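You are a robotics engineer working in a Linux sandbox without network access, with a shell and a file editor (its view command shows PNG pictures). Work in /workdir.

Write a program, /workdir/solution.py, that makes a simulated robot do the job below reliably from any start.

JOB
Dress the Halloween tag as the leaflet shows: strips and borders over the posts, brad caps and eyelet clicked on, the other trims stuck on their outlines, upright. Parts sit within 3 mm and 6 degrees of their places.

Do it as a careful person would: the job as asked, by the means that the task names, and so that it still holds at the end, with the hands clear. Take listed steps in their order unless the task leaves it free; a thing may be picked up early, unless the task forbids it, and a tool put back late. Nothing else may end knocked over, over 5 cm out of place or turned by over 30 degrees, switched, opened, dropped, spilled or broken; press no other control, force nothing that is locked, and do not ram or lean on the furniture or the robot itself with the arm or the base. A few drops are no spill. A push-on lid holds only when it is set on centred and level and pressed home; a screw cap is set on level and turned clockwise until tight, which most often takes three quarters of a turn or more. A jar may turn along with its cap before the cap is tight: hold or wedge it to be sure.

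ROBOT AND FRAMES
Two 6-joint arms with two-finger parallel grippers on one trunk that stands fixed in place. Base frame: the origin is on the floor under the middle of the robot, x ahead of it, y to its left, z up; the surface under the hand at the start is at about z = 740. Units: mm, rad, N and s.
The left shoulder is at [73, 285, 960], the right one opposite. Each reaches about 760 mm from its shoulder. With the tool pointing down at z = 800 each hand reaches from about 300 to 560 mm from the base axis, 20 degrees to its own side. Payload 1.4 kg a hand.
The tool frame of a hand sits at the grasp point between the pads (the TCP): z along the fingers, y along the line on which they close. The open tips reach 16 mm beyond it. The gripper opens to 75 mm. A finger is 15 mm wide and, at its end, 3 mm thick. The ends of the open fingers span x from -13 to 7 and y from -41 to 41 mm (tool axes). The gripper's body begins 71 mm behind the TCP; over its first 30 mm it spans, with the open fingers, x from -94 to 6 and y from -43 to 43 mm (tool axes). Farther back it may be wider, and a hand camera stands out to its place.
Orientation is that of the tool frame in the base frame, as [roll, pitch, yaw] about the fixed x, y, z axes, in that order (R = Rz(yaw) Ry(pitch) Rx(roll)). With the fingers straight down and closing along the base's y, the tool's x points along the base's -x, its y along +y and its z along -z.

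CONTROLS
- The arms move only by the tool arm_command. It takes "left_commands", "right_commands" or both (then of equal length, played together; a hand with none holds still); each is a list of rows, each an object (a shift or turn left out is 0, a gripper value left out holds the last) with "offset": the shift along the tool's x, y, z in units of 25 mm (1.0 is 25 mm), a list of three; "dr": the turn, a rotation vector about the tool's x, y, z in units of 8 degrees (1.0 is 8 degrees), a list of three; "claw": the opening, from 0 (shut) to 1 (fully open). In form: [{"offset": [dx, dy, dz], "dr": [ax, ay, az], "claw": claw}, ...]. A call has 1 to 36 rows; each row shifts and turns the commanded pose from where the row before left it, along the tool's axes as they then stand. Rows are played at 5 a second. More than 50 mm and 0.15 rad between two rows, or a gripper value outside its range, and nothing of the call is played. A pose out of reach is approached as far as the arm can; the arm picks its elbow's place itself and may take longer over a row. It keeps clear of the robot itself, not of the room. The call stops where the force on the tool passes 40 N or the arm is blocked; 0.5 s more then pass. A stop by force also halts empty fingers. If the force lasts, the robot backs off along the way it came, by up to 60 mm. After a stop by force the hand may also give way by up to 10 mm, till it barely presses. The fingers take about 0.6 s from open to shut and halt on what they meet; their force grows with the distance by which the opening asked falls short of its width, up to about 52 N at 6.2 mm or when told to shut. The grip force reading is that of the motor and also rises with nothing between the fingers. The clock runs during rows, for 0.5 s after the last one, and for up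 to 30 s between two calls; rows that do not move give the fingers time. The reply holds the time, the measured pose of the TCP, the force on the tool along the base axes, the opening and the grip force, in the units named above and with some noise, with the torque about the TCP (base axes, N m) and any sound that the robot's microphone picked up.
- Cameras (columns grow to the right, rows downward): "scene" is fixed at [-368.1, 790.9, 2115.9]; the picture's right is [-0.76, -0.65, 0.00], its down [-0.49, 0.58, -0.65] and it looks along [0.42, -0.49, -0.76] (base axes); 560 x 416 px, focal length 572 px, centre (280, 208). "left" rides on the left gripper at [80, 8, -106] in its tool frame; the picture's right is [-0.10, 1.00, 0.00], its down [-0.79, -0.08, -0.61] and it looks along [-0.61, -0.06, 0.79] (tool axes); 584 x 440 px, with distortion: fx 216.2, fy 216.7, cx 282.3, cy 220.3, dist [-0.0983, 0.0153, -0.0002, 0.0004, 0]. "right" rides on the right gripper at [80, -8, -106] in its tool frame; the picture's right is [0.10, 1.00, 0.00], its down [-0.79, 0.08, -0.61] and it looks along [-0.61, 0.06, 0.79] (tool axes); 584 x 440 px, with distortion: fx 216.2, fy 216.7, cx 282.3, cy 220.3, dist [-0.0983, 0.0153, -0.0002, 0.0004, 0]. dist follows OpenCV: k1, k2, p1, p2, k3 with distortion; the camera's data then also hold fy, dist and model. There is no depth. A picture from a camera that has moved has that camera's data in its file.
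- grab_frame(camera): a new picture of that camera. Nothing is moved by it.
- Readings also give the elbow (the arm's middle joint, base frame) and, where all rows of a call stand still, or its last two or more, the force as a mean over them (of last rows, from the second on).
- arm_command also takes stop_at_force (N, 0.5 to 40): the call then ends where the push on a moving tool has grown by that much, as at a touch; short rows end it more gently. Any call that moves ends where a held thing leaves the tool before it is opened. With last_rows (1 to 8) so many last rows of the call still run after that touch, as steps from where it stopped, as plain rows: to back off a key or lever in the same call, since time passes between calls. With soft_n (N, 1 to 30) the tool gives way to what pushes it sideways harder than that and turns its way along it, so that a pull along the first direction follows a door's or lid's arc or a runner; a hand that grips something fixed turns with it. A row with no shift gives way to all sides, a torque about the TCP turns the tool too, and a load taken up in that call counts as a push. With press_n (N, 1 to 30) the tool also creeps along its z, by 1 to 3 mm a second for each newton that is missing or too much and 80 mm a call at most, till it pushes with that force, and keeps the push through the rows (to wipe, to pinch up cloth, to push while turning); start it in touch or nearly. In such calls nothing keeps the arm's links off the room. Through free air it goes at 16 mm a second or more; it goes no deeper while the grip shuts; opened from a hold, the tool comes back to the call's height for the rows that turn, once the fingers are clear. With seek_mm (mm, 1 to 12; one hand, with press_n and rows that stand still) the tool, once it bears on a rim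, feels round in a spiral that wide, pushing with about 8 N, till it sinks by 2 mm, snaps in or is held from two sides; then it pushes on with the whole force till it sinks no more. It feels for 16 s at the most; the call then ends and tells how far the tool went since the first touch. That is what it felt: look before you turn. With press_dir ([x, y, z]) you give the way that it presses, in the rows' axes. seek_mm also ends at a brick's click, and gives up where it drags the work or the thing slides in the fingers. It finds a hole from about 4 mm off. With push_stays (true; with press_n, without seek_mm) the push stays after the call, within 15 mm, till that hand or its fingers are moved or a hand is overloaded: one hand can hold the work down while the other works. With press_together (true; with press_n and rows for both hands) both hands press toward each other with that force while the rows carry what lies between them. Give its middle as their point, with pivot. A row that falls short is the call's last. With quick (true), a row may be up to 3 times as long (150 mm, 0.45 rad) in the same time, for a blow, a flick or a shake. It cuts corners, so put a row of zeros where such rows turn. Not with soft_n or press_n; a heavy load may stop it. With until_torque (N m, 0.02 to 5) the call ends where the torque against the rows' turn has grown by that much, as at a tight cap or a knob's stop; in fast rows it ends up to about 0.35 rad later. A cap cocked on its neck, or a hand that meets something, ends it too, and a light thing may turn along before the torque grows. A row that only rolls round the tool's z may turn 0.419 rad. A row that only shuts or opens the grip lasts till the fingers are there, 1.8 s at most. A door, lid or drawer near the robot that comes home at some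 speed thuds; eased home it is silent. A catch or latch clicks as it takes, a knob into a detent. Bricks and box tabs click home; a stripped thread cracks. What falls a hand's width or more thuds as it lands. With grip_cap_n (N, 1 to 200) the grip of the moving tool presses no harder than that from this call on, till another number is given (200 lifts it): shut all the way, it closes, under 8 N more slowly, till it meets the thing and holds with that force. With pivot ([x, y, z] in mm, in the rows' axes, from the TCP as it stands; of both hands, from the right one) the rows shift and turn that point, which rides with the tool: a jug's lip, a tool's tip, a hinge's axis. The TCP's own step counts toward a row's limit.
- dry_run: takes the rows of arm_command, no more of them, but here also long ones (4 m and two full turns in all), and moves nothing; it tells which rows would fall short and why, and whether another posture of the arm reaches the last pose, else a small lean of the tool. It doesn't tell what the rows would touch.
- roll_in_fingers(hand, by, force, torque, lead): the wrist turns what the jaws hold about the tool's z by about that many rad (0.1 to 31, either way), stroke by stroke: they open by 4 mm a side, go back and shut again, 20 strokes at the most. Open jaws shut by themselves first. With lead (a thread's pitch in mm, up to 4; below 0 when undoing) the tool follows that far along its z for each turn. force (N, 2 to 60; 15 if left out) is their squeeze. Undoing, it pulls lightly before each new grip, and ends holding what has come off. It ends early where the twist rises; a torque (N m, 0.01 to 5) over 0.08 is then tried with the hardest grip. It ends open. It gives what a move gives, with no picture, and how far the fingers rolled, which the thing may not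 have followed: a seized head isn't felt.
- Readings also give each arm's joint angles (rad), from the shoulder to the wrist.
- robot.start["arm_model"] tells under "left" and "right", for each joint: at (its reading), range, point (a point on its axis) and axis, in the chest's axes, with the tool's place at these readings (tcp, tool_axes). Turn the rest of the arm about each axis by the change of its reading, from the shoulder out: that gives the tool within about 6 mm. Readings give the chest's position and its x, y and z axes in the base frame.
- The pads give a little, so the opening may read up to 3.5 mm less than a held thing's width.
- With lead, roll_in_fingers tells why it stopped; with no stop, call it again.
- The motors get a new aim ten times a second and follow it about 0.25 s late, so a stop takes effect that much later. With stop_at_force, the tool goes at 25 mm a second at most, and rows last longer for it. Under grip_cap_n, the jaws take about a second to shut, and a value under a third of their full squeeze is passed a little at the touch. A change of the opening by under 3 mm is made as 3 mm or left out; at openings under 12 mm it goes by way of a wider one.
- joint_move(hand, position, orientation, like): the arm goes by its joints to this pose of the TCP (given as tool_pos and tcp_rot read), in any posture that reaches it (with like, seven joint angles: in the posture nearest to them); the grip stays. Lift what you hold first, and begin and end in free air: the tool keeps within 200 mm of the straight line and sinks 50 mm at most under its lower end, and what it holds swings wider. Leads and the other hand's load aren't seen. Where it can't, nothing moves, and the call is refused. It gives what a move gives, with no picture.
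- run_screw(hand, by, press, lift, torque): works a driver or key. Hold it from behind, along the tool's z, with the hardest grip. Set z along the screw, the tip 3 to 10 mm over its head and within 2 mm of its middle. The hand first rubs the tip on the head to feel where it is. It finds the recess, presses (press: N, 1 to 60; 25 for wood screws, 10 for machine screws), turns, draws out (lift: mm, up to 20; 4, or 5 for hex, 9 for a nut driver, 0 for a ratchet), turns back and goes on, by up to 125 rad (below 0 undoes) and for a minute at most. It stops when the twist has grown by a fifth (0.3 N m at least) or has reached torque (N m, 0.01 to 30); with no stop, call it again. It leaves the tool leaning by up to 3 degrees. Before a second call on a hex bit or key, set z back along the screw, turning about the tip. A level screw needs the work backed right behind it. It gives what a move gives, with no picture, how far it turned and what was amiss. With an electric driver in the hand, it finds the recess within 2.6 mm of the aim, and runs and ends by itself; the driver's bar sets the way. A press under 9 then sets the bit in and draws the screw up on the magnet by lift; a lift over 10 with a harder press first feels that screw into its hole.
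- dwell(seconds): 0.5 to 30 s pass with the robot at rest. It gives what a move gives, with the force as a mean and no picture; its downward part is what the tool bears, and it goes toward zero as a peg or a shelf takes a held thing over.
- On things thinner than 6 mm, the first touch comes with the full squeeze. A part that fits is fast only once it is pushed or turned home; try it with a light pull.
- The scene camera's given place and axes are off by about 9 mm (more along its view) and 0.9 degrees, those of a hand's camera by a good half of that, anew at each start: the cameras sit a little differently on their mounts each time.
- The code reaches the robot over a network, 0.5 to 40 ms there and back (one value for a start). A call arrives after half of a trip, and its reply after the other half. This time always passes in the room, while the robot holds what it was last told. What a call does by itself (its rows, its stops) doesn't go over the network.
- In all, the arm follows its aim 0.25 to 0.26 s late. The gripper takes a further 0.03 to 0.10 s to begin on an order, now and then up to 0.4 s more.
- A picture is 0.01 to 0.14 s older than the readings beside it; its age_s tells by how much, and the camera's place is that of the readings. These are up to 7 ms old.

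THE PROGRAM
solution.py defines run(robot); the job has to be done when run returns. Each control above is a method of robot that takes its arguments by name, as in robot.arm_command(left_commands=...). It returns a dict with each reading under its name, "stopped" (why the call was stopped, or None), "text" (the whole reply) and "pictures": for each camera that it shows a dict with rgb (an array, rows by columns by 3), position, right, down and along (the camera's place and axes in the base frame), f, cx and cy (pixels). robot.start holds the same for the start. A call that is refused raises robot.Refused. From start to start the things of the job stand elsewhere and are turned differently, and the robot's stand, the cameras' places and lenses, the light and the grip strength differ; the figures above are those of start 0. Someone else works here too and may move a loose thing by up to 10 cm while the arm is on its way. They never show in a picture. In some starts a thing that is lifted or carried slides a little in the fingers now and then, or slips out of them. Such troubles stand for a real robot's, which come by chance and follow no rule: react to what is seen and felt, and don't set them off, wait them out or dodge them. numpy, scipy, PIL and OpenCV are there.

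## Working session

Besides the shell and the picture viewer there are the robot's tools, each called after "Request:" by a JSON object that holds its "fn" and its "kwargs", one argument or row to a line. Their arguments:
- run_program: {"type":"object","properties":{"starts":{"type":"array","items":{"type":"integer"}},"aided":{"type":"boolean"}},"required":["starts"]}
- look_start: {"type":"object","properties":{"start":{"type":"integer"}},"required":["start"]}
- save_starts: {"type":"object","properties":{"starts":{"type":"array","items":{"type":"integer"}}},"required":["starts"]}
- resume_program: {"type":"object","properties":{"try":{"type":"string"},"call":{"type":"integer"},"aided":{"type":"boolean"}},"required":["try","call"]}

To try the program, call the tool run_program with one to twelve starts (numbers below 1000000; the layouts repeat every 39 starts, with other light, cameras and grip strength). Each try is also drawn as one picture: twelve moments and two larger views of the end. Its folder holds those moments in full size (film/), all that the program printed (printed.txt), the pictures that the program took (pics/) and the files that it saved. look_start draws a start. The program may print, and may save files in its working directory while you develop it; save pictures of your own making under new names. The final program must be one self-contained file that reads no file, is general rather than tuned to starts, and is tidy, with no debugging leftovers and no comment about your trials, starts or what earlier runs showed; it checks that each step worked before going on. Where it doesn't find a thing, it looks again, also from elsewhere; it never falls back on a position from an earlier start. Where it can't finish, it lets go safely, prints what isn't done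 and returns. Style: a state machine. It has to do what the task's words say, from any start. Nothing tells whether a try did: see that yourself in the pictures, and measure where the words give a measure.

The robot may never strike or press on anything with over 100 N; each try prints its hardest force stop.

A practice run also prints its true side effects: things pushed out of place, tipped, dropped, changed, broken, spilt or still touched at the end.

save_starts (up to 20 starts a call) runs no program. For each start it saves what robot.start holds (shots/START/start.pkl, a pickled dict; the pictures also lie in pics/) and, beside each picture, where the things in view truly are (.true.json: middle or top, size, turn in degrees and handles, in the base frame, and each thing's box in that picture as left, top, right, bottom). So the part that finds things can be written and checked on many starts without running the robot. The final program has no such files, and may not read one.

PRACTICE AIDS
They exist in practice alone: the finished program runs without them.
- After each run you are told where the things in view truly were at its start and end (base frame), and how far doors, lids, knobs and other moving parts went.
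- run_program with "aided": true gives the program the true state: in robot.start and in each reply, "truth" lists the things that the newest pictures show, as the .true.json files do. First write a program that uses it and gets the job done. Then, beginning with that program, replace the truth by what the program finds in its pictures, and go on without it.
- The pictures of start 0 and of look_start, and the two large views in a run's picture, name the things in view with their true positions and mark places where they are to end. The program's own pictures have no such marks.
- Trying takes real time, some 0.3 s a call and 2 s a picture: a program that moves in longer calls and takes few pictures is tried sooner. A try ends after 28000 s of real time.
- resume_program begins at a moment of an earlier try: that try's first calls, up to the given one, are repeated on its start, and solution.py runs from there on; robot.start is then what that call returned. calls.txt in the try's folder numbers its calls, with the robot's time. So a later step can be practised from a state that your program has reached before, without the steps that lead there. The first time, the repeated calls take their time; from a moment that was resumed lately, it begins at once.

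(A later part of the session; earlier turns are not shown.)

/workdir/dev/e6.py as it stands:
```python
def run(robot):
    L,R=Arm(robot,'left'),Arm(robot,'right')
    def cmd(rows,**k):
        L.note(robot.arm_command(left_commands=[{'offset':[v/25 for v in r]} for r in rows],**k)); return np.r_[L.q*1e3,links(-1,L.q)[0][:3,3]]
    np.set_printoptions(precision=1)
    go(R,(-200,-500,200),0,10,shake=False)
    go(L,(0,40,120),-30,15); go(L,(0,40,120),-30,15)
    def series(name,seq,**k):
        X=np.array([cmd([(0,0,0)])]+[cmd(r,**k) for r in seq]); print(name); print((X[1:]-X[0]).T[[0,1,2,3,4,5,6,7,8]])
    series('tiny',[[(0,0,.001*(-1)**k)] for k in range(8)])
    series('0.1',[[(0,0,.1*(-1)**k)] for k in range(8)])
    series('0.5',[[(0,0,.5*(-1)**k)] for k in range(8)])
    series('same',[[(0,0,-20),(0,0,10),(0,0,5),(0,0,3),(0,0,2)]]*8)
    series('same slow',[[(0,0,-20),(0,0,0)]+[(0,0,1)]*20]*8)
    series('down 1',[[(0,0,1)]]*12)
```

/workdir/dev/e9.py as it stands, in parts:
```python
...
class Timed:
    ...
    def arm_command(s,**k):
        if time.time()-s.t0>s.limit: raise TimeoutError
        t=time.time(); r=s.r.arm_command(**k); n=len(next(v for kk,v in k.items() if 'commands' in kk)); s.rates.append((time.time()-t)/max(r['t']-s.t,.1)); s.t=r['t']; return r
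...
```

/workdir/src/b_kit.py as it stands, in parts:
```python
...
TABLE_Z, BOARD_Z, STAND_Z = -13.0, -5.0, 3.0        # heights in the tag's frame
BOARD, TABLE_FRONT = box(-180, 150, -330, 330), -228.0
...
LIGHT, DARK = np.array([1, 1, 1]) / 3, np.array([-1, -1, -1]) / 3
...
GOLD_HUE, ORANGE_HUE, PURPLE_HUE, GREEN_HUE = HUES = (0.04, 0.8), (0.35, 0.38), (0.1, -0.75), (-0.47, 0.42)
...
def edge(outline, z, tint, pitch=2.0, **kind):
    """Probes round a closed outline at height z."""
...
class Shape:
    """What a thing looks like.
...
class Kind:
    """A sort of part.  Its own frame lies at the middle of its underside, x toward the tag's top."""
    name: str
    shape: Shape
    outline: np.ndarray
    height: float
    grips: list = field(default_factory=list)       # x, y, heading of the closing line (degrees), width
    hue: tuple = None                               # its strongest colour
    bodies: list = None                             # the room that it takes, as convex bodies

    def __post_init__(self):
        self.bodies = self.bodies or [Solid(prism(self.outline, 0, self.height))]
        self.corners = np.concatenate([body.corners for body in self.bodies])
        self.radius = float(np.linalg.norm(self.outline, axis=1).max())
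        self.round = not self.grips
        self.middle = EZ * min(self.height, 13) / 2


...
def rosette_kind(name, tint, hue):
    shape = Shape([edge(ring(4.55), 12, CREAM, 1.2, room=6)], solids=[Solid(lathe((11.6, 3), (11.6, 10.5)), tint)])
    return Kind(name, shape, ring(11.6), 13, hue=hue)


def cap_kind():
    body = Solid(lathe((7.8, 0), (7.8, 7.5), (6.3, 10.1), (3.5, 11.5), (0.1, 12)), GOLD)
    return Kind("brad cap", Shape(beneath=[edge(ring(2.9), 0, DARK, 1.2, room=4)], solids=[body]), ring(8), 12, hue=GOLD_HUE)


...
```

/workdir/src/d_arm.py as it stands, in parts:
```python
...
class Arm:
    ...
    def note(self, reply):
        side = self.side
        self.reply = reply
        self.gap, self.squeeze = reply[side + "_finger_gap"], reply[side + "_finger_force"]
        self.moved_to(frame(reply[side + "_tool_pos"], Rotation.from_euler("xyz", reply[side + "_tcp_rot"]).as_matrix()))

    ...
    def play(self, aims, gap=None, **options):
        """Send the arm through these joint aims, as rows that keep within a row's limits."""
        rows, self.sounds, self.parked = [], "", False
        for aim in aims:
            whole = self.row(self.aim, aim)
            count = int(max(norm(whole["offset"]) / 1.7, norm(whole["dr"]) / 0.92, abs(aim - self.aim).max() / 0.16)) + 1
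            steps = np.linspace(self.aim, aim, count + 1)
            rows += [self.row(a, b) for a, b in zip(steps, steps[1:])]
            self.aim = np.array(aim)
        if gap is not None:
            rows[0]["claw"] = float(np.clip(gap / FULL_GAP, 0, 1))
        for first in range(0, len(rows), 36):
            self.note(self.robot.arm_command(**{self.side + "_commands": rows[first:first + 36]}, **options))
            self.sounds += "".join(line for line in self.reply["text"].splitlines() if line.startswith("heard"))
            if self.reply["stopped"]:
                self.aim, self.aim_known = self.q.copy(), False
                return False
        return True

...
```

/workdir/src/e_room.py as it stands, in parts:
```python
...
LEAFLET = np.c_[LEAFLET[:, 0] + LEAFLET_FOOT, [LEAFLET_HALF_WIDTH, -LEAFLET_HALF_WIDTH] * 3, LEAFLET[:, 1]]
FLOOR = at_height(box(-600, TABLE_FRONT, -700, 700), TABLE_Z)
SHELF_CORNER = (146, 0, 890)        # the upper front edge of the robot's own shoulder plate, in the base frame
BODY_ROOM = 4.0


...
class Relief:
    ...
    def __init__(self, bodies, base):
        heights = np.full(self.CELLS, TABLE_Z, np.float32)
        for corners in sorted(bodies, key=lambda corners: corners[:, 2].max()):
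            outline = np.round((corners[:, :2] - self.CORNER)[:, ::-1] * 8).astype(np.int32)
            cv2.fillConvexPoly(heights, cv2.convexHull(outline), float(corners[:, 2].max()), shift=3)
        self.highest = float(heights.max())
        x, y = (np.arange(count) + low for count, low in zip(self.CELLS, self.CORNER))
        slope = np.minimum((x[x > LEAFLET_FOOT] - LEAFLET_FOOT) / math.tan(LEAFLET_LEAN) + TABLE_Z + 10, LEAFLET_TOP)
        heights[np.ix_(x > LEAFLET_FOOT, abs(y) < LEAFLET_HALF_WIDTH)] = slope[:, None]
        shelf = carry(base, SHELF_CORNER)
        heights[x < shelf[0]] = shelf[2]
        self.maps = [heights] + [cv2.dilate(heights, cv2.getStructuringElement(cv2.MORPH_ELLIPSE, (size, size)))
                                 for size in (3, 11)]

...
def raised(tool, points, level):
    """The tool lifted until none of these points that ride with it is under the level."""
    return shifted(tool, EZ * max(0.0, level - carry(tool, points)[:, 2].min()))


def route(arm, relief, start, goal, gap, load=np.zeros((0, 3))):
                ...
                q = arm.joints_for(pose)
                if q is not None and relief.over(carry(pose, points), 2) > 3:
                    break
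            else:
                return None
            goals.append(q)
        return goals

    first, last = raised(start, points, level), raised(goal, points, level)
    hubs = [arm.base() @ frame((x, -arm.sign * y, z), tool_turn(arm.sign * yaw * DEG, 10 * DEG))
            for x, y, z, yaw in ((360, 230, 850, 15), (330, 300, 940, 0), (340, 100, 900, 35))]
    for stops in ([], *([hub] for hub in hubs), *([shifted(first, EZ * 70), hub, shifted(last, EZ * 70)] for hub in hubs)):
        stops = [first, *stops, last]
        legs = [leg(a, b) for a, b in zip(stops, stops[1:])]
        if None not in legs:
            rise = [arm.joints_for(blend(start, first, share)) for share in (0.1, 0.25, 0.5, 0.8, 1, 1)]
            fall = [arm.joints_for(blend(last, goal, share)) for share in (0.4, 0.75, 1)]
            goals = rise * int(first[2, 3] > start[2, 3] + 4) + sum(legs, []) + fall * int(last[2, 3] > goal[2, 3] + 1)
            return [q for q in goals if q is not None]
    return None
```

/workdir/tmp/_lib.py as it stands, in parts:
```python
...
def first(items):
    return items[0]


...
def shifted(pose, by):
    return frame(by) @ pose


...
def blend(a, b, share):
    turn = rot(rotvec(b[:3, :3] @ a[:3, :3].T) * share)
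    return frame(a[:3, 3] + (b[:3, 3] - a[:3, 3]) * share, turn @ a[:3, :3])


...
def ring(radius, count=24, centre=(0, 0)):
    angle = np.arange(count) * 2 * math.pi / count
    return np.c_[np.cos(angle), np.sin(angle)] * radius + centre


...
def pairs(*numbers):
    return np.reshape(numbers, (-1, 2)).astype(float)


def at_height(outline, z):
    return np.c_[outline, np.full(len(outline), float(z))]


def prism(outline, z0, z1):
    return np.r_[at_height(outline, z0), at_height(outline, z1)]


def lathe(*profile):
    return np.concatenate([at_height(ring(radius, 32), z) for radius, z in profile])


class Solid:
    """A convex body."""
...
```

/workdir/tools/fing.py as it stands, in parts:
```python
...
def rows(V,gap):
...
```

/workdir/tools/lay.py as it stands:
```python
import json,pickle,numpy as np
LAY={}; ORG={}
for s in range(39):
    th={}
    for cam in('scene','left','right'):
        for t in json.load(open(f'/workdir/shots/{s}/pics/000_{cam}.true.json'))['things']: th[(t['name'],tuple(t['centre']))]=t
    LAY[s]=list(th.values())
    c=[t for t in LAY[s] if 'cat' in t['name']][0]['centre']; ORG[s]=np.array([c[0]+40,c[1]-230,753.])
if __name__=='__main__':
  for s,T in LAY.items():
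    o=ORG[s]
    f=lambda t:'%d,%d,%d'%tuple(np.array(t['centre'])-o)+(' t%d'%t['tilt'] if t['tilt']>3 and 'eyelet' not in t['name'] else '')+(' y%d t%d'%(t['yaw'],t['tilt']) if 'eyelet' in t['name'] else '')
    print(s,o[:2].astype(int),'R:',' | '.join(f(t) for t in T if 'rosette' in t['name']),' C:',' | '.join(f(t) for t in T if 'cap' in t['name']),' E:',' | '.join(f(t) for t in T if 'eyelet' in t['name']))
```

View /workdir/start0/pics/000_scene.png

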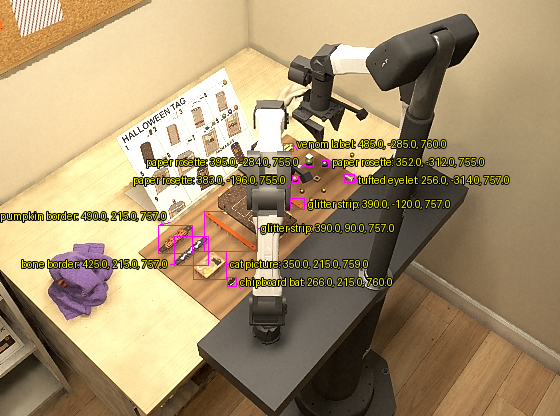

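```bash
cd /workdir && cat dev/xlib.py; echo -----; cat dev/e8.py
```

```text
import numpy as np, time, pickle, cv2
from scipy.spatial.transform import Rotation as Rot
np.set_printoptions(precision=2,suppress=True,linewidth=200)
def rv(v): return cv2.Rodrigues(np.asarray(v,float))[0]
def lg(R): return Rot.from_matrix(R).as_rotvec()
DOWN=np.diag([-1.,1,-1])
def pose(yaw=0,tilt=0,roll=0):
    return rv([0,0,np.radians(yaw)])@rv([0,-np.radians(tilt),0])@rv([np.radians(roll),0,0])@DOWN
LO=np.array([-2.583,-1.536,0.035,-1.536,0.035,-2.059]); HI=np.array([3.019,2.059,3.054,1.536,3.107,2.059])
def ik(h,p,R):
    s=-1 if h=='left' else 1
    W=np.asarray(p,float)-R@[44,0,166.3]-[60,-300*s,960]
    th=np.arctan2(W[1],W[0]); Q=rv([0,0,-th])@R
    a=-np.arcsin(np.clip(Q[1,2],-1,1)); ph=np.arctan2(Q[0,2],Q[2,2]); 
    if ph<-1: ph+=2*np.pi
    b=np.arctan2(Q[1,0],Q[1,1])
    r=np.hypot(W[0],W[1])-74*np.sin(ph)-20; z=W[2]-74*np.cos(ph)
    c=(r*r+z*z-264**2-252.24**2)/(2*264*252.24)
    if abs(c)>1: return None
    e=np.arccos(c); q2=np.arctan2(r,z)-np.arctan2(252.24*np.sin(e),264+252.24*c); q4=e+0.2402
    q=np.array([s*th,q2,q4,ph-q2-q4,np.pi/2+s*a,s*b])
    return q if np.all(q>LO) and np.all(q<HI) else None
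class X:
    def __init__(s,robot):
        s.r=robot; s.last=robot.start; s.log=[]; s.n=0
    def pr(s,h,r=None):
        r=r or s.last
        return np.array(r[h+'_tool_pos']),Rot.from_euler('xyz',r[h+'_tcp_rot']).as_matrix()
    def jm(s,h,p,R):
        if ik(h,p,R) is None: print('no ik',h,p); return False
        s.n+=1
        try: s.last=s.r.joint_move(hand=h,position=list(map(float,p)),orientation=list(map(float,Rot.from_matrix(R).as_euler('xyz'))))
        except s.r.Refused as e: print('refused',h,p,e); return False
        if s.last['stopped']: print('STOP',s.last['stopped'])
        return True
    def cmd(s,h,rows,**k):
        s.n+=1
        s.last=s.r.arm_command(**{h+'_commands':rows},**k)
        if s.last['stopped']: print('STOP',s.last['stopped'])
        return s.last
    def pic(s,h,tag=''):
        s.n+=1
        g=s.r.grab_frame(camera=h)
        d=dict(g['pictures'][h]); d.update(hand=h,tag=tag,n=s.n,read={k:v for k,v in s.last.items() if k not in('pictures','text','truth','arm_model')},truth=g.get('truth'))
        s.log.append(d); return d
    def save(s): pickle.dump(s.log,open('log.pkl','wb'))
def Rx(a): return rv([a,0,0])
def Ry(a): return rv([0,a,0])
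def Rz(a): return rv([0,0,a])
def fk(h,q):
    s=-1 if h=='left' else 1
    R=Rz(s*q[0]); o=np.array([60,-300*s,960.])+R@[20,0,0]
    R=R@Ry(q[1]); o=o+R@[0,0,264]; R=R@Ry(q[2]); o=o+R@[-60,0,245]; R=R@Ry(q[3]); o=o+R@[0,0,74]
    R=R@Rx(s*(q[4]-np.pi/2))@Rz(s*q[5]); return o+R@[44,0,166.3],R
def row(a,b): return {'offset':[float(v) for v in a[1].T@(b[0]-a[0])/25],'dr':[float(v) for v in np.degrees(lg(a[1].T@b[1]))/8]}
-----
def lying(p,az):
    R=rot(EZ*az*DEG)@rot(EY*90*DEG); return frame(np.array(p)-R@(0,0,4),R)
def refit(arm,pose,tag,cov=spread((.7,3,3),(10,2,1))):
    v=look(arm,tag); f=v.fit(EYELET.shape,pose,cov,8); print('  eyelet %.2f'%f.score,carry(f.pose,(0,0,4)),f.pose[:3,2]); LOG[-1]['part']=f.pose; return f.pose
def at(p,yaw,tilt,c):
    R=tool_turn(yaw*DEG,tilt*DEG); return frame(np.array(p)-R@c,R)
def run(robot):
    L,R=restore(robot)
    try:
        pose=lying((-126,-299.5,4),-170)
        move(R,shifted(at((-126,-299.5,4),10,0,(0,0,10)),EZ*25),claw=34,shake=True,via=70); pose=refit(R,pose,'over eyelet')
        c=carry(pose,(0,0,4)); az=math.degrees(math.atan2(pose[1,2],pose[0,2])); G=at((*c[:2],4),az+180,0,(0,0,10))
        sink(R,G,2.5); steer(R,G,1,1); pose=refit(R,pose,'at eyelet'); claw(R,0,5,grip_cap_n=15); held=inv(R.pose)@pose; held[1,3]=0
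        move(R,shifted(R.pose,EZ*30)); goal=lying((-130,-300,4),85); goal=at((-130,-300,4.5),-95,0,(0,0,10))
        move(R,shifted(goal,EZ*20),shake=True); sink(R,goal,2); claw(R,34); pose=R.pose@held; move(R,shifted(R.pose,EZ*30)); pose=refit(R,pose,'laid eyelet')
        c=carry(pose,(0,0,4)); az=math.degrees(math.atan2(pose[1,2],pose[0,2])); G=at((*c[:2],4),az,-33,(3.5,0,13))
        move(R,P((-110,-280,70),0,0)); move(R,shifted(G,EZ*25),shake=True,via=70); pose=refit(R,pose,'over eyelet')
        c=carry(pose,(0,0,4)); az=math.degrees(math.atan2(pose[1,2],pose[0,2])); G=at((*c[:2],4),az,-33,(3.5,0,13))
        sink(R,G,2.5); steer(R,G,.8,.8); pose=refit(R,pose,'at eyelet'); claw(R,0,5,grip_cap_n=20); held=inv(R.pose)@pose; held[1,3]=0
        move(R,shifted(R.pose,EZ*40)); held,f=inhand(R,EYELET,held,'eyelet',spread(1.5,4))
        up=held[:3,2]; print('up in tool',up,'origin',held[:3,3]); c=held[:3,3]
        move(R,at((-20,-150,70),45,10,c)); hover=at((104,0,7),40,49,c)
        move(R,shifted(hover,EZ*18),shake=True); held,f=inhand(R,EYELET,held,'eyelet',spread(.5,2)); c=carry(held,(0,0,-4)); hover=at((104,0,2.5),40,49,c)
        sink(R,hover); steer(R,hover,.8,1); look(R,'hover eyelet'); steer(R,hover,.7,1); print('lean',(R.pose@held)[:3,2])
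        sink(R,shifted(hover,EZ*-6.5),1); print('down',(R.pose@held)[:3,3],R.reply['right_force'],R.reply['right_ft_torque']); look(R,'down eyelet',learn=False); truth(R,'eyelet')
        q=R.q.copy()
        for F in (4,8,12,16,20,25):
            push(R,[F,F],q)
            if 'snap' in R.reply['text']: break
        look(R,'pressed eyelet',learn=False); truth(R,'eyelet'); push(R,[F/2,0],q); claw(R,34); move(R,shifted(R.pose,(-15,-12,35))); look(R,'after eyelet'); truth(R,'eyelet')
        move(R,P((90,-10,50),30,10),shake=True); look(R,'after eyelet')
        move(R,P((90,-10,50),90,10),shake=True); look(R,'after eyelet')
    finally:
        pickle.dump(LOG,open('log.pkl','wb'))
```

```bash
cd /workdir && cat dev/e9.py | head -40; echo ----; cat dev/e7.py; python3 tools/lay.py
```

```text
import os,re
class Timed:
    def __init__(s,robot,limit): s.r=robot; s.t0=time.time(); s.limit=limit; s.t=0; s.start=robot.start; s.Refused=robot.Refused; s.rates=[]
    def grab_frame(s,**k): return s.r.grab_frame(**k)
    def arm_command(s,**k):
        if time.time()-s.t0>s.limit: raise TimeoutError
        t=time.time(); r=s.r.arm_command(**k); n=len(next(v for kk,v in k.items() if 'commands' in kk)); s.rates.append((time.time()-t)/max(r['t']-s.t,.1)); s.t=r['t']; return r
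    def mark(s,name):
        t=time.time(); r=s.r.dwell(seconds=.5); t=time.time(); r2=s.r.dwell(seconds=.5)
        OUT.append('%s real %.0f sim %.0f rest %.1f | %s'%(name,time.time()-s.t0,s.t,(time.time()-t)/(r2['t']-r['t']),' '.join('%.0f'%x for x in s.rates))); s.rates=[]; s.t=r2['t']
OUT=[]
def run(robot):
    import builtins,io,contextlib
    n=int(re.search(r'start(\d+)',os.getcwd()).group(1))//39 if re.search(r'start(\d+)',os.getcwd()) else 0
    robot=Timed(robot,600); L,R=Arm(robot,'left'),Arm(robot,'right'); M=robot.mark
    jobs=dict(
      sr=lambda:do(R,STRIP,(0,-105),flat(-12,-50,0),0,8,STRIP.grips[0],-0.5,True,'strip'),
      sl=lambda:do(L,STRIP,(0,105),flat(-12,50,0),0,8,STRIP.grips[0],-0.5,True,'strip'),
      bone=lambda:do(L,BONES,(35,230),flat(76,0,3),-90,20,BONES.grips[0],-1,True,'bone'),
      pump=lambda:do(L,PUMPKINS,(100,230),flat(-100,0,3),-90,0,PUMPKINS.grips[0],-1,True,'pumpkin'),
      c1=lambda:cap(R,(-106,-207),-5,(-100,-50),0,5,30,1),
      c2=lambda:cap(R,(-103,-149),-5,(-100,50),20,15,40,1),
      c3=lambda:cap(R,(-57,-159),-5,(76,-50),20,25,30,1),
      cat=lambda:do(L,CAT,(-40,230),flat(33,0,0),-90,8,CAT.grips[0],1.5,False,'cat'),
      bat=lambda:do(L,BAT,(-124,230),flat(48.7,-10,5),-90,20,BAT.grips[0],2,False,'bat'),
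      poison=lambda:do(R,POISON,(95,-190),flat(-20,20.5,0),90,8,POISON.grips[0],2,False,'poison'),
      venom=lambda:do(R,VENOM,(95,-270),flat(-20,-20.5,0),90,8,VENOM.grips[0],2,False,'venom'),
      r1=lambda:do(R,ROSETTES[0],(-7,-181),flat(-59,28,0),90,8,(0,0,0,23),4,False,'rosette',-5),
      r2=lambda:do(R,ROSETTES[1],(-38,-297),flat(-59,0,0),90,8,(0,0,0,23),4,False,'rosette',-5),
      r3=lambda:do(R,ROSETTES[2],(5,-269),flat(-59,-28,0),90,8,(0,0,0,23),4,False,'rosette',-5),
      L=lambda:(park(R),calib(L)),R=lambda:(park(L),calib(R)))
    order=['R sr L sl pump bone R c1 c2','L cat bat','R poison venom','R r1 r2 r3','R c1 c2 c3','L pump bone sl','R venom r1','L bat cat'][n%8].split()
    buf=io.StringIO()
    try:
      with contextlib.redirect_stdout(buf):
        wake(L,robot); wake(R,robot)
        for j in order: jobs[j](); M(j)
    except Exception as e: OUT.append(repr(e)+' '+' '.join('%.0f'%x for x in robot.rates))
    finally:
        open('all.txt','w').write(buf.getvalue()); pickle.dump(LOG,open('log.pkl','wb')); print(os.getcwd()); print('\n'.join(OUT))
----
ORIGIN=np.array([390,-15,753]); D6=np.array([1,1,1,57.3,57.3,57.3])
def grasp(yaw,tilt,gx,gy,tipz,roll=0):
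    R=tool_turn(yaw*DEG,tilt*DEG,roll*DEG); return frame(np.array([gx,gy,tipz+tipdrop(R)])-R@(0,0,TIP)*(1,1,0),R)
def pick(arm,kind,pose,G,width,name,force=15):
    print('==',kind.name); z=pose[2,3]
    move(arm,shifted(pose@G,EZ*22),claw=width+14,shake=True,via=50)
    v=look(arm,'over '+name); f=v.fit(kind.shape,pose,spread((4,4,.5),(.5,.5,3)),7); print('  part %.2f'%f.score,untwist(f.pose)*D6); pose=flat(*f.pose[:2,3],z,0 if kind.round else yaw_of(f.pose))
    sink(arm,pose@G,2.5); steer(arm,pose@G,1.2,.6)
    v=look(arm,'at '+name); f=v.fit(kind.shape,pose,spread((2,2,.5),(.5,.5,2)),4)
    before=arm.pose; claw(arm,0,5,grip_cap_n=force)
    held=inv(arm.pose)@f.pose; held[1,3]=inv(G)[1,3]
    move(arm,shifted(arm.pose,EZ*25)); return inhand(arm,kind,held,name,spread((1.5,1.5,.7),2))[0]
def inhand(arm,kind,held,name,cov):
    v=look(arm,'held '+name); f=v.fit(kind.shape,v.pose@inv(arm.mount())@held,cov,5); new=arm.mount()@inv(v.pose)@f.pose
    print('  held %.2f'%f.score,untwist(inv(held)@new)*D6); LOG[-1]['part']=f.pose; return new,f
def bring(arm,kind,held,target,name,above):
    move(arm,shifted(target,EZ*(above+9))@inv(held),shake=True,via=50); held,f=inhand(arm,kind,held,name,spread(.4,.5))
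    pts=carry(held,at_height(kind.outline[::max(1,len(kind.outline)//4)],0)); hover=shifted(target,EZ*above)
    sink(arm,hover@inv(held)); steer(arm,hover@inv(held),.9,1.2,6,pts); look(arm,'hover '+name)
    steer(arm,hover@inv(held),.7,1.2,8,pts); return held
def finish(arm,kind,target,width,name):
    claw(arm,width+7); move(arm,shifted(arm.pose,EZ*35)); v=look(arm,'after '+name); f=v.fit(kind.shape,target,spread((2,2,.5),(1,1,2)),5); print('  final %.2f'%f.score,untwist(inv(target)@f.pose)*D6); truth(arm,name)
def do(arm,kind,home,target,yaw,tilt,grip,tipz,posts,name,z=3,yaw2=0):
    held=pick(arm,kind,flat(*home,z),grasp(yaw,tilt,*grip[:2],tipz),grip[3],name); target=target@flat(0,0,0,yaw2*DEG)
    held=bring(arm,kind,held,target,name,(POST_HEIGHT-target[2,3]+2) if posts else 2.5)
    sink(arm,shifted(target,EZ*(2 if posts else -1))@inv(held),1.0); print('  down',untwist(inv(target)@arm.pose@held)*D6,sound(arm))
    look(arm,'down '+name,learn=False)
    if not posts:
        q=push(arm,[2,4,4]); push(arm,[8,8],q); push(arm,[4,1,1],q)
    finish(arm,kind,target,grip[3],name)
def cap(arm,home,z,post,yaw,tilt,yaw2,how):
    name='cap'; held=pick(arm,CAP,flat(*home,z),grasp(yaw,tilt,0,0,2.5),16,name,30)
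    up=held[:3,2]; target=flat(*post,6,(yaw2-yaw)*DEG); held=bring(arm,CAP,held,target,name,7.5)
    sink(arm,shifted(target,EZ*1)@inv(held),1.0); print('  down',untwist(inv(target)@arm.pose@held)*D6,sound(arm)); look(arm,'down cap',learn=False)
    if how==0:
        q=arm.q.copy()
        for F in (4,8,12,16,20,25,30):
            push(arm,[F,F],q)
        look(arm,'pressed cap',learn=False); push(arm,[15,5,0],q)
    else:
        d=(arm.pose[:3,:3].T@-EZ).tolist()
        arm.note(arm.robot.arm_command(**{arm.side+'_commands':[{}]*3},press_n=25,seek_mm=4,press_dir=d)); print('  seek',untwist(inv(target)@arm.pose@held)*D6,arm.reply['stopped'],sound(arm),arm.reply[arm.side+'_force']); look(arm,'pressed cap',learn=False); arm.aim=arm.q.copy()
    finish(arm,CAP,target,16,name)
def run(robot):
    L,R=Arm(robot,'left'),Arm(robot,'right')
    try:
        wake(L,robot); wake(R,robot); park(L); calib(R)
        do(R,STRIP,(0,-105),flat(-12,-50,0),0,8,STRIP.grips[0],-0.5,True,'strip')
        park(R); calib(L)
        do(L,STRIP,(0,105),flat(-12,50,0),0,8,STRIP.grips[0],-0.5,True,'strip')
        do(L,BONES,(35,230),flat(76,0,3),-90,20,BONES.grips[0],-1,True,'bone')
        do(L,PUMPKINS,(100,230),flat(-100,0,3),-90,0,PUMPKINS.grips[0],-1,True,'pumpkin')
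        park(L)
        cap(R,(-106,-207),-5,(-100,-50),0,5,30,0)
        cap(R,(-103,-149),-5,(-100,50),20,15,40,1)
        cap(R,(-57,-159),-5,(76,-50),20,25,30,1)
        cap(R,(-77,-399),-13,(76,50),0,35,30,0)
        park(R)
        do(L,CAT,(-40,230),flat(33,0,0),-90,8,CAT.grips[0],1.5,False,'cat')
        do(L,BAT,(-124,230),flat(48.7,-10,5),-90,20,BAT.grips[0],2,False,'bat')
        park(L)
        do(R,POISON,(95,-190),flat(-20,20.5,0),90,8,POISON.grips[0],2,False,'poison')
        do(R,VENOM,(95,-270),flat(-20,-20.5,0),90,8,VENOM.grips[0],2,False,'venom')
        do(R,ROSETTES[0],(-7,-181),flat(-59,28,0),90,8,(0,0,0,23),4,False,'rosette',-5)
    finally:
        pickle.dump(LOG,open('log.pkl','wb')); 
        for a in (L,R): a.robot=None; a.reply=None
        pickle.dump((L.__dict__,R.__dict__),open('arms.pkl','wb'))
0 [390 -15] R: -7,-181,2 | -38,-297,2 | 5,-269,2  C: -106,-207,1 | -103,-149,1 | -57,-159,1 | -77,-399,-7  E: -134,-299,4 y-168 t92
1 [490 -15] R: -29,-199,2 | 20,-230,10 | -21,-278,2  C: -92,-287,1 | -87,-232,1 | -138,-128,1 | -203,-299,-7  E: -151,-28,4 y-45 t92
2 [490  85] R: -38,-183,2 | 26,-283,10 | -26,-251,2  C: -208,70,-7 | -101,-143,1 | -199,-18,-7 t180 | 155,-371,-7  E: -30,-367,-4 y-87 t92
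3 [540 135] R: -20,-200,2 | 39,-231,4 t21 | -23,-279,2  C: -39,-394,-7 | -168,-221,1 | -120,-427,-7 | -195,-307,-7  E: -170,-103,4 y-3 t92
4 [540 -15] R: -18,-186,2 | 20,-230,10 | 20,-290,10  C: -91,-180,1 | -90,-232,1 | -174,-307,1 | -105,-355,-7 t180  E: -131,-396,-4 y147 t92
5 [490  85] R: 20,-170,10 | 20,-230,10 | -28,-296,2  C: -97,-363,-7 | -129,84,1 | -167,-149,1 | -201,-197,-7  E: -112,-170,4 y-112 t92
6 [440  35] R: -24,-181,2 | 20,-230,10 | 20,-290,10  C: -60,-446,-7 | 66,-385,-7 | -101,-373,-7 | -208,-191,-7  E: -148,-397,-4 y169 t92
7 [490 -15] R: 29,-144,2 | -38,-269,2 | 36,-246,4 t22  C: 132,-278,1 | -45,-163,1 | 70,-353,-7 t180 | 138,-352,-7  E: -155,-55,4 y52 t92
8 [490  35] R: 38,-151,2 | 20,-230,10 | -30,-286,2  C: -22,-393,-7 | -177,-140,1 | -204,-234,-7 | 20,-357,-7  E: -107,-280,4 y-180 t92
9 [540 -15] R: -27,-130,2 | -37,-259,2 | 20,-290,10  C: -112,-140,1 | -210,111,-7 | -203,-194,-7 | -175,-376,-7  E: -164,-3,4 y-90 t92
10 [440 -65] R: 4,-188,4 t20 | 36,-271,4 t19 | -40,-270,2  C: 97,-371,-7 | -205,-214,-7 t180 | -96,-255,1 | -191,48,-7  E: -89,-186,4 y-13 t92
11 [440 -15] R: -33,-172,2 | 20,-230,10 | 20,-290,10  C: -159,64,1 | -162,125,1 | -167,-106,1 | -126,-257,1  E: -211,-65,-4 y156 t92
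12 [540  85] R: 39,-191,2 | -36,-246,2 | -15,-285,2  C: -204,-123,-7 | 219,-238,-7 | -212,-268,-7 | -26,-327,1  E: -209,-208,-4 y154 t92
13 [490  85] R: 2,-228,5 t33 | -37,-261,2 | 20,-290,10  C: -171,14,1 | -68,-400,-7 | -163,-370,-7 | -167,-182,1  E: -203,-271,-4 y-138 t92
14 [490  35] R: 2,-146,2 | -4,-300,2 | -26,-237,2  C: -210,-44,-7 | 94,-351,-7 t180 | 58,-233,1 | -120,-371,-7  E: -140,107,4 y120 t92
15 [390  35] R: -16,-213,2 | 25,-270,4 t20 | -27,-271,2  C: -94,-225,1 | 23,-325,1 | -162,27,1 | -150,-138,1  E: -192,-141,-4 y-168 t92
16 [540 -65] R: 20,-170,10 | 20,-230,10 | 1,-281,4 t21  C: -200,73,-7 t180 | -204,-74,-7 | -42,-194,1 | 124,-137,1  E: -106,-138,4 y106 t92
17 [390  85] R: -1,-193,2 | -33,-270,2 | 20,-290,10  C: 54,-401,-7 | -131,-267,1 | -212,-171,-7 | -108,-391,-7  E: -92,-189,4 y-166 t92
18 [390  85] R: -36,-187,2 | 20,-230,10 | 40,-299,4 t20  C: -26,-371,-7 | -147,-81,1 | -173,-140,1 | -141,-5,1  E: -126,-391,-4 y-108 t92
19 [390 -15] R: -7,-148,2 | 2,-236,5 t34 | 20,-290,10  C: -173,66,1 | -173,-175,1 | -72,-313,1 | -136,-101,1  E: 138,-281,4 y162 t92
20 [540 135] R: -23,-213,2 | -37,-293,2 | 19,-247,5 t35  C: -164,109,1 | -102,-315,1 | -168,-216,1 | -81,-241,1  E: -183,-124,2 y155 t120
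21 [440 -65] R: -17,-186,2 | 31,-256,2 | -33,-300,2  C: -101,-414,-7 | -170,-390,-7 | -140,-149,1 | 119,-384,-7  E: 140,-280,4 y8 t98
22 [440 -15] R: 19,-133,2 | 20,-230,10 | 20,-290,10  C: -81,-360,-7 | -57,-188,1 | -189,-252,-4 t35 | -144,4,1  E: 98,-364,-4 y-87 t92
23 [440  35] R: -40,-140,2 | -1,-231,2 | -12,-280,2  C: -210,-46,-7 | -208,98,-7 | 239,-249,-7 | 97,-329,1  E: -5,-366,-4 y134 t92
24 [490  35] R: -2,-140,2 | 20,-230,10 | -29,-275,2  C: 142,-137,1 | -207,85,-7 | 193,-271,-7 | -184,-375,-7  E: -211,25,-4 y107 t92
25 [540 -15] R: -26,-196,2 | 20,-230,10 | -20,-290,2  C: -138,-127,1 | -204,-56,-7 | 126,-107,1 | 133,-289,1  E: -103,-262,4 y58 t92
26 [440 -15] R: -17,-127,2 | 20,-230,10 | 20,-290,10  C: -92,-326,1 | -49,-263,1 | -169,-289,1 | -150,-102,1  E: -99,-387,-4 y148 t92
27 [440 -15] R: 12,-193,2 | 36,-249,4 t19 | -36,-276,2  C: -209,173,-7 | -79,-274,1 | 62,-306,1 | -206,38,-7  E: 169,-260,-4 y2 t92
28 [440 -15] R: -29,-142,2 | 20,-230,10 | -31,-299,2  C: -178,66,1 | 46,-325,1 | -144,-107,1 | -166,-388,-7  E: 103,-359,-4 y-132 t92
29 [490 -15] R: -37,-168,2 | -21,-239,2 | 2,-286,5 t33  C: -33,-325,1 | -67,-281,1 | -209,108,-7 | -154,-86,1  E: -136,90,4 y-2 t92
30 [490  35] R: -28,-164,2 | -39,-237,2 | -3,-287,2  C: -80,-209,1 | 59,-282,1 | -154,70,1 | -189,-258,-7  E: -188,-324,1 y149 t113
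31 [490  35] R: -32,-125,2 | -13,-238,2 | 20,-290,10  C: -155,26,1 | 50,-355,-7 t180 | 46,-374,-7 | -105,-327,1  E: -211,-142,-4 y-101 t92
32 [390 -15] R: -7,-147,2 | -30,-264,2 | 20,-290,10  C: 220,-298,-7 | 172,-273,-7 | 9,-418,-7 | -120,-232,1  E: -72,-375,-4 y131 t92
33 [390 -15] R: 16,-126,2 | 4,-253,2 | 20,-290,10  C: 126,-114,1 | 102,-378,-7 | -152,-70,1 | -108,-362,-7  E: -169,-352,-4 y-180 t92
34 [440  35] R: 17,-123,5 t30 | -32,-277,2 | -18,-231,2  C: -124,92,1 | -129,-402,-7 | -108,-164,1 | 90,-349,-7  E: 165,-287,-4 y6 t92
35 [490  35] R: 3,-149,2 | -27,-250,2 | 23,-263,2  C: -199,-178,-7 t180 | 31,-326,1 | -74,-141,1 | -149,44,1  E: -211,-105,-4 y110 t92
36 [440 135] R: 8,-133,2 | 20,-230,10 | -33,-253,2  C: -181,-354,-7 t180 | -103,-262,1 | -207,50,-7 | -98,-213,1  E: 58,-144,4 y-45 t92
37 [490 -15] R: -39,-197,2 | 39,-236,5 t31 | 20,-290,10  C: -208,-11,-7 | -74,-411,-7 | -210,-63,-7 | 211,-311,-7  E: -52,-155,4 y130 t92
38 [440  85] R: -36,-184,2 | 20,-230,10 | -10,-285,2  C: -194,-142,-7 | -150,-170,1 | 140,-296,1 | -153,-254,1  E: -163,21,4 y-33 t92
```

```bash
cd /workdir && grep -h -E "^ *(==|down|seek|final|push|F |snap)" runs/023_start0/all.txt runs/023_start156/all.txt | head -70; grep -n "def push" -A12 dev/e6.py dev/state.py dev/e5.py | head -40; grep -h "heard" -r runs/*/calls.txt | head -3; cat runs/022_start0/printed.txt | tail -30
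```

```text
== strip
  down [-0.63 -0.85  1.38  0.01  0.07  0.05] []
  final 0.73 [ 0.13  0.7  -0.35 -0.11 -0.3   0.51]
== strip
  down [-0.43 -0.52  4.69  0.02  0.04 -0.09] []
  final 0.71 [-0.15 -1.22 -0.04 -0.33  0.4  -0.5 ]
== pumpkin border
  down [-0.64 -1.24  6.06 -0.15 -0.01  0.03] []
  final 0.72 [ 0.51 -0.12  0.39  0.08  0.09 -0.07]
== bone border
  down [ 1.28 -1.95  7.61 -0.29 -0.17  0.07] []
  final 0.29 [ 1.41 -1.83  0.07 -0.13  0.2  -0.8 ]
== brad cap
  down [-0.26 -0.13  1.71 -0.06  0.31  0.13] []
  seek [-1.01 -0.3  -1.47 -0.05  0.3   0.13] stopped in row 3 (right hand): it sank and bears again, or is held from two sides; the commanded pose is now the measured one ['the right tool went since the first touch: [-0.3, -0.3, -1.2]', 'heard: snap', 'stopped in row 3 (right hand): it sank and bears again, or is held from two sides; the commanded pose is now the measured one'] [0.2, 0.9, -1.1]
  final 0.46 [ 0.66 -0.99  0.04 -0.09 -0.03 -0.01]
== brad cap
  down [ 0.12  0.09  1.1  -0.1   0.04 -0.03] []
== brad cap
  down [ 0.41 -0.1   1.9   0.14 -0.12  0.05] []
  seek [-0.64 -0.08 -0.56  0.04  0.17  0.1 ] stopped in row 3 (right hand): it sank and bears again, or is held from two sides; the commanded pose is now the measured one ['the right tool went since the first touch: [-0.6, -0.9, -0.9]', 'heard: snap', 'stopped in row 3 (right hand): it sank and bears again, or is held from two sides; the commanded pose is now the measured one'] [-0.6, -0.2, -0.7]
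  final 0.57 [-1.8  -0.69 -0.11  0.06 -0.03 -0.02]
== brad cap
  down [ 0.66  0.14  1.95 -0.18  0.29  0.1 ] []
  seek [ 2.62  0.53 -7.58  0.58 -1.98  0.21] stopped in row 3 (right hand): it sank and bears again, or is held from two sides; the commanded pose is now the measured one ['the right tool went since the first touch: [1.7, 0.2, -8.7]', 'heard: snap', 'stopped in row 3 (right hand): it sank and bears again, or is held from two sides; the commanded pose is now the measured one'] [0.2, 0.4, 0.1]
  final 0.58 [-1.32 -0.79 -0.2   0.08  0.    0.01]
== brad cap
  down [-0.49  0.1   2.63  0.04 -0.02 -0.27] []
  seek [ 4.03  2.85 -9.82  1.02 -3.66 -0.29] stopped in row 3 (right hand): it sank and bears again, or is held from two sides; the commanded pose is now the measured one ['the right tool went since the first touch: [2.3, 1.9, -10.1]', 'heard: snap', 'stopped in row 3 (right hand): it sank and bears again, or is held from two sides; the commanded pose is now the measured one'] [-1.1, 1.0, 0.7]
  final 0.56 [-1.7  -1.14 -0.38 -0.04  0.05  0.04]
begin 12:11:10 0.0
dwell 0.9 real 1.0 []
dwell 1.9 real 3.1 []
move 1.2 real 4.6 []
grab 1.5 real None ['right']
dry 0.2 real None []
end 12:11:16
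```

```bash
cd /workdir && python3 - <<'E'
import re
p='src/e_room.py'; s=open(p).read()
s=s.replace("""FLOOR = at_height(box(-600, TABLE_FRONT, -700, 700), TABLE_Z)
""","""FLOOR = at_height(box(-600, TABLE_FRONT, -700, 700), TABLE_Z)
CLOTH = prism(pairs(150, -470, 170, -420, 210, -397, 258, -352, 330, -400, 330, -560, 165, -550), TABLE_Z, 40)
WALL = prism(box(-520, 360, -700, -610), TABLE_Z, 1000)
""")
s=s.replace("""        heights = np.full(self.CELLS, TABLE_Z, np.float32)
        for corners in sorted(bodies, key=lambda corners: corners[:, 2].max()):
""","""        heights = np.full(self.CELLS, TABLE_Z, np.float32)
        self.highest = max(corners[:, 2].max() for corners in bodies)
        for corners in sorted([*bodies, CLOTH, WALL], key=lambda corners: corners[:, 2].max()):
""")
s=s.replace("""        self.highest = float(heights.max())
""","")
s=s.replace("""        heights[x < shelf[0]] = shelf[2]
""","""        heights[x < shelf[0]] = np.maximum(heights[x < shelf[0]], shelf[2])
""")
s=s.replace("""    first, last = raised(start, points, level), raised(goal, points, level)""","""    up, down = raised(start, points, level), raised(goal, points, level)""")
s=s.replace("*([shifted(first, EZ * 70), hub, shifted(last, EZ * 70)] for hub in hubs)","*([shifted(up, EZ * 70), hub, shifted(down, EZ * 70)] for hub in hubs)")
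s=s.replace("stops = [first, *stops, last]","stops = [up, *stops, down]").replace("blend(start, first, share)","blend(start, up, share)").replace("blend(last, goal, share)","blend(down, goal, share)")
s=s.replace("int(first[2, 3] > start[2, 3] + 4)","int(up[2, 3] > start[2, 3] + 4)").replace("int(last[2, 3] > goal[2, 3] + 1)","int(down[2, 3] > goal[2, 3] + 1)")
open(p,'w').write(s)
p='src/d_arm.py'; s=open(p).read()
s=s.replace("""        for first in range(0, len(rows), 36):
            self.note(self.robot.arm_command(**{self.side + "_commands": rows[first:first + 36]}, **options))""","""        for k in range(0, len(rows), 36):
            self.note(self.robot.arm_command(**{self.side + "_commands": rows[k:k + 36]}, **options))""")
open(p,'w').write(s)
p='src/b_kit.py'; s=open(p).read()
s=s.replace("""    return Kind(name, shape, ring(11.6), 13, hue=hue)""","""    return Kind(name, shape, ring(11.6), 13, hue=hue, wall=(2, 12),
                bodies=[Solid(lathe((8.5, 0), (11.6, 3), (11.6, 10.5), (4.5, 13)))])""")
s=s.replace("""    return Kind("brad cap", Shape(beneath=[edge(ring(2.9), 0, DARK, 1.2, room=4)], solids=[body]), ring(8), 12, hue=GOLD_HUE)""",
"""    shape = Shape(beneath=[edge(ring(2.9), 0, DARK, 1.2, room=4)], solids=[body])
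    return Kind("brad cap", shape, ring(8), 12, hue=GOLD_HUE, bodies=[body], wall=(0, 9))""")
s=s.replace("""    bodies: list = None                             # the room that it takes, as convex bodies
""","""    bodies: list = None                             # the room that it takes, as convex bodies
    wall: tuple = None                              # the heights between which the pads can hold it
""")
s=s.replace("""        self.middle = EZ * min(self.height, 13) / 2
""","""        self.middle = EZ * self.height / 2
        self.wall = self.wall or (0, self.height)
""")
open(p,'w').write(s)
E
cat >> src/f_bench.py <<'E'
E
python3 tools/p2.py 300 0.85
```

```text
ms 62.95087054059221 715
false 0 []
cap 0 170 48 found 48 right 47 err med 0.8 max 2.4 score med 1.45 min 1.01
cap 170 230 72 found 72 right 68 err med 0.5 max 8.4 score med 1.43 min 1.11
cap 230 300 77 found 77 right 72 err med 0.7 max 13.1 score med 1.38 min 0.88
cap 300 450 2 found 2 right 2 err med 1.0 max 1.6 score med 1.44 min 1.35
ros 0 170 41 found 41 right 41 err med 0.7 max 3.8 score med 1.38 min 1.19
ros 170 230 81 found 81 right 81 err med 0.7 max 10.5 score med 1.34 min 0.85
ros 230 300 81 found 81 right 80 err med 0.8 max 16.0 score med 1.29 min 0.90
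eye 0 170 11 found 11 right 11 err med 1.4 max 7.9 score med 1.83 min 1.58
eye 170 230 18 found 18 right 17 err med 1.2 max 5.0 score med 1.76 min 1.36
eye 230 300 15 found 15 right 14 err med 1.1 max 2.6 score med 1.69 min 1.27
eye 300 450 1 found 1 right 1 err med 1.0 max 1.0 score med 2.00 min 2.00
2.21:cap180>bra0 20.16:eye120>eye92 22.3:cap35>bra0 22.10:cap35>bra89 22.12:cap35>bra0 31.9:cap180>bra0
```

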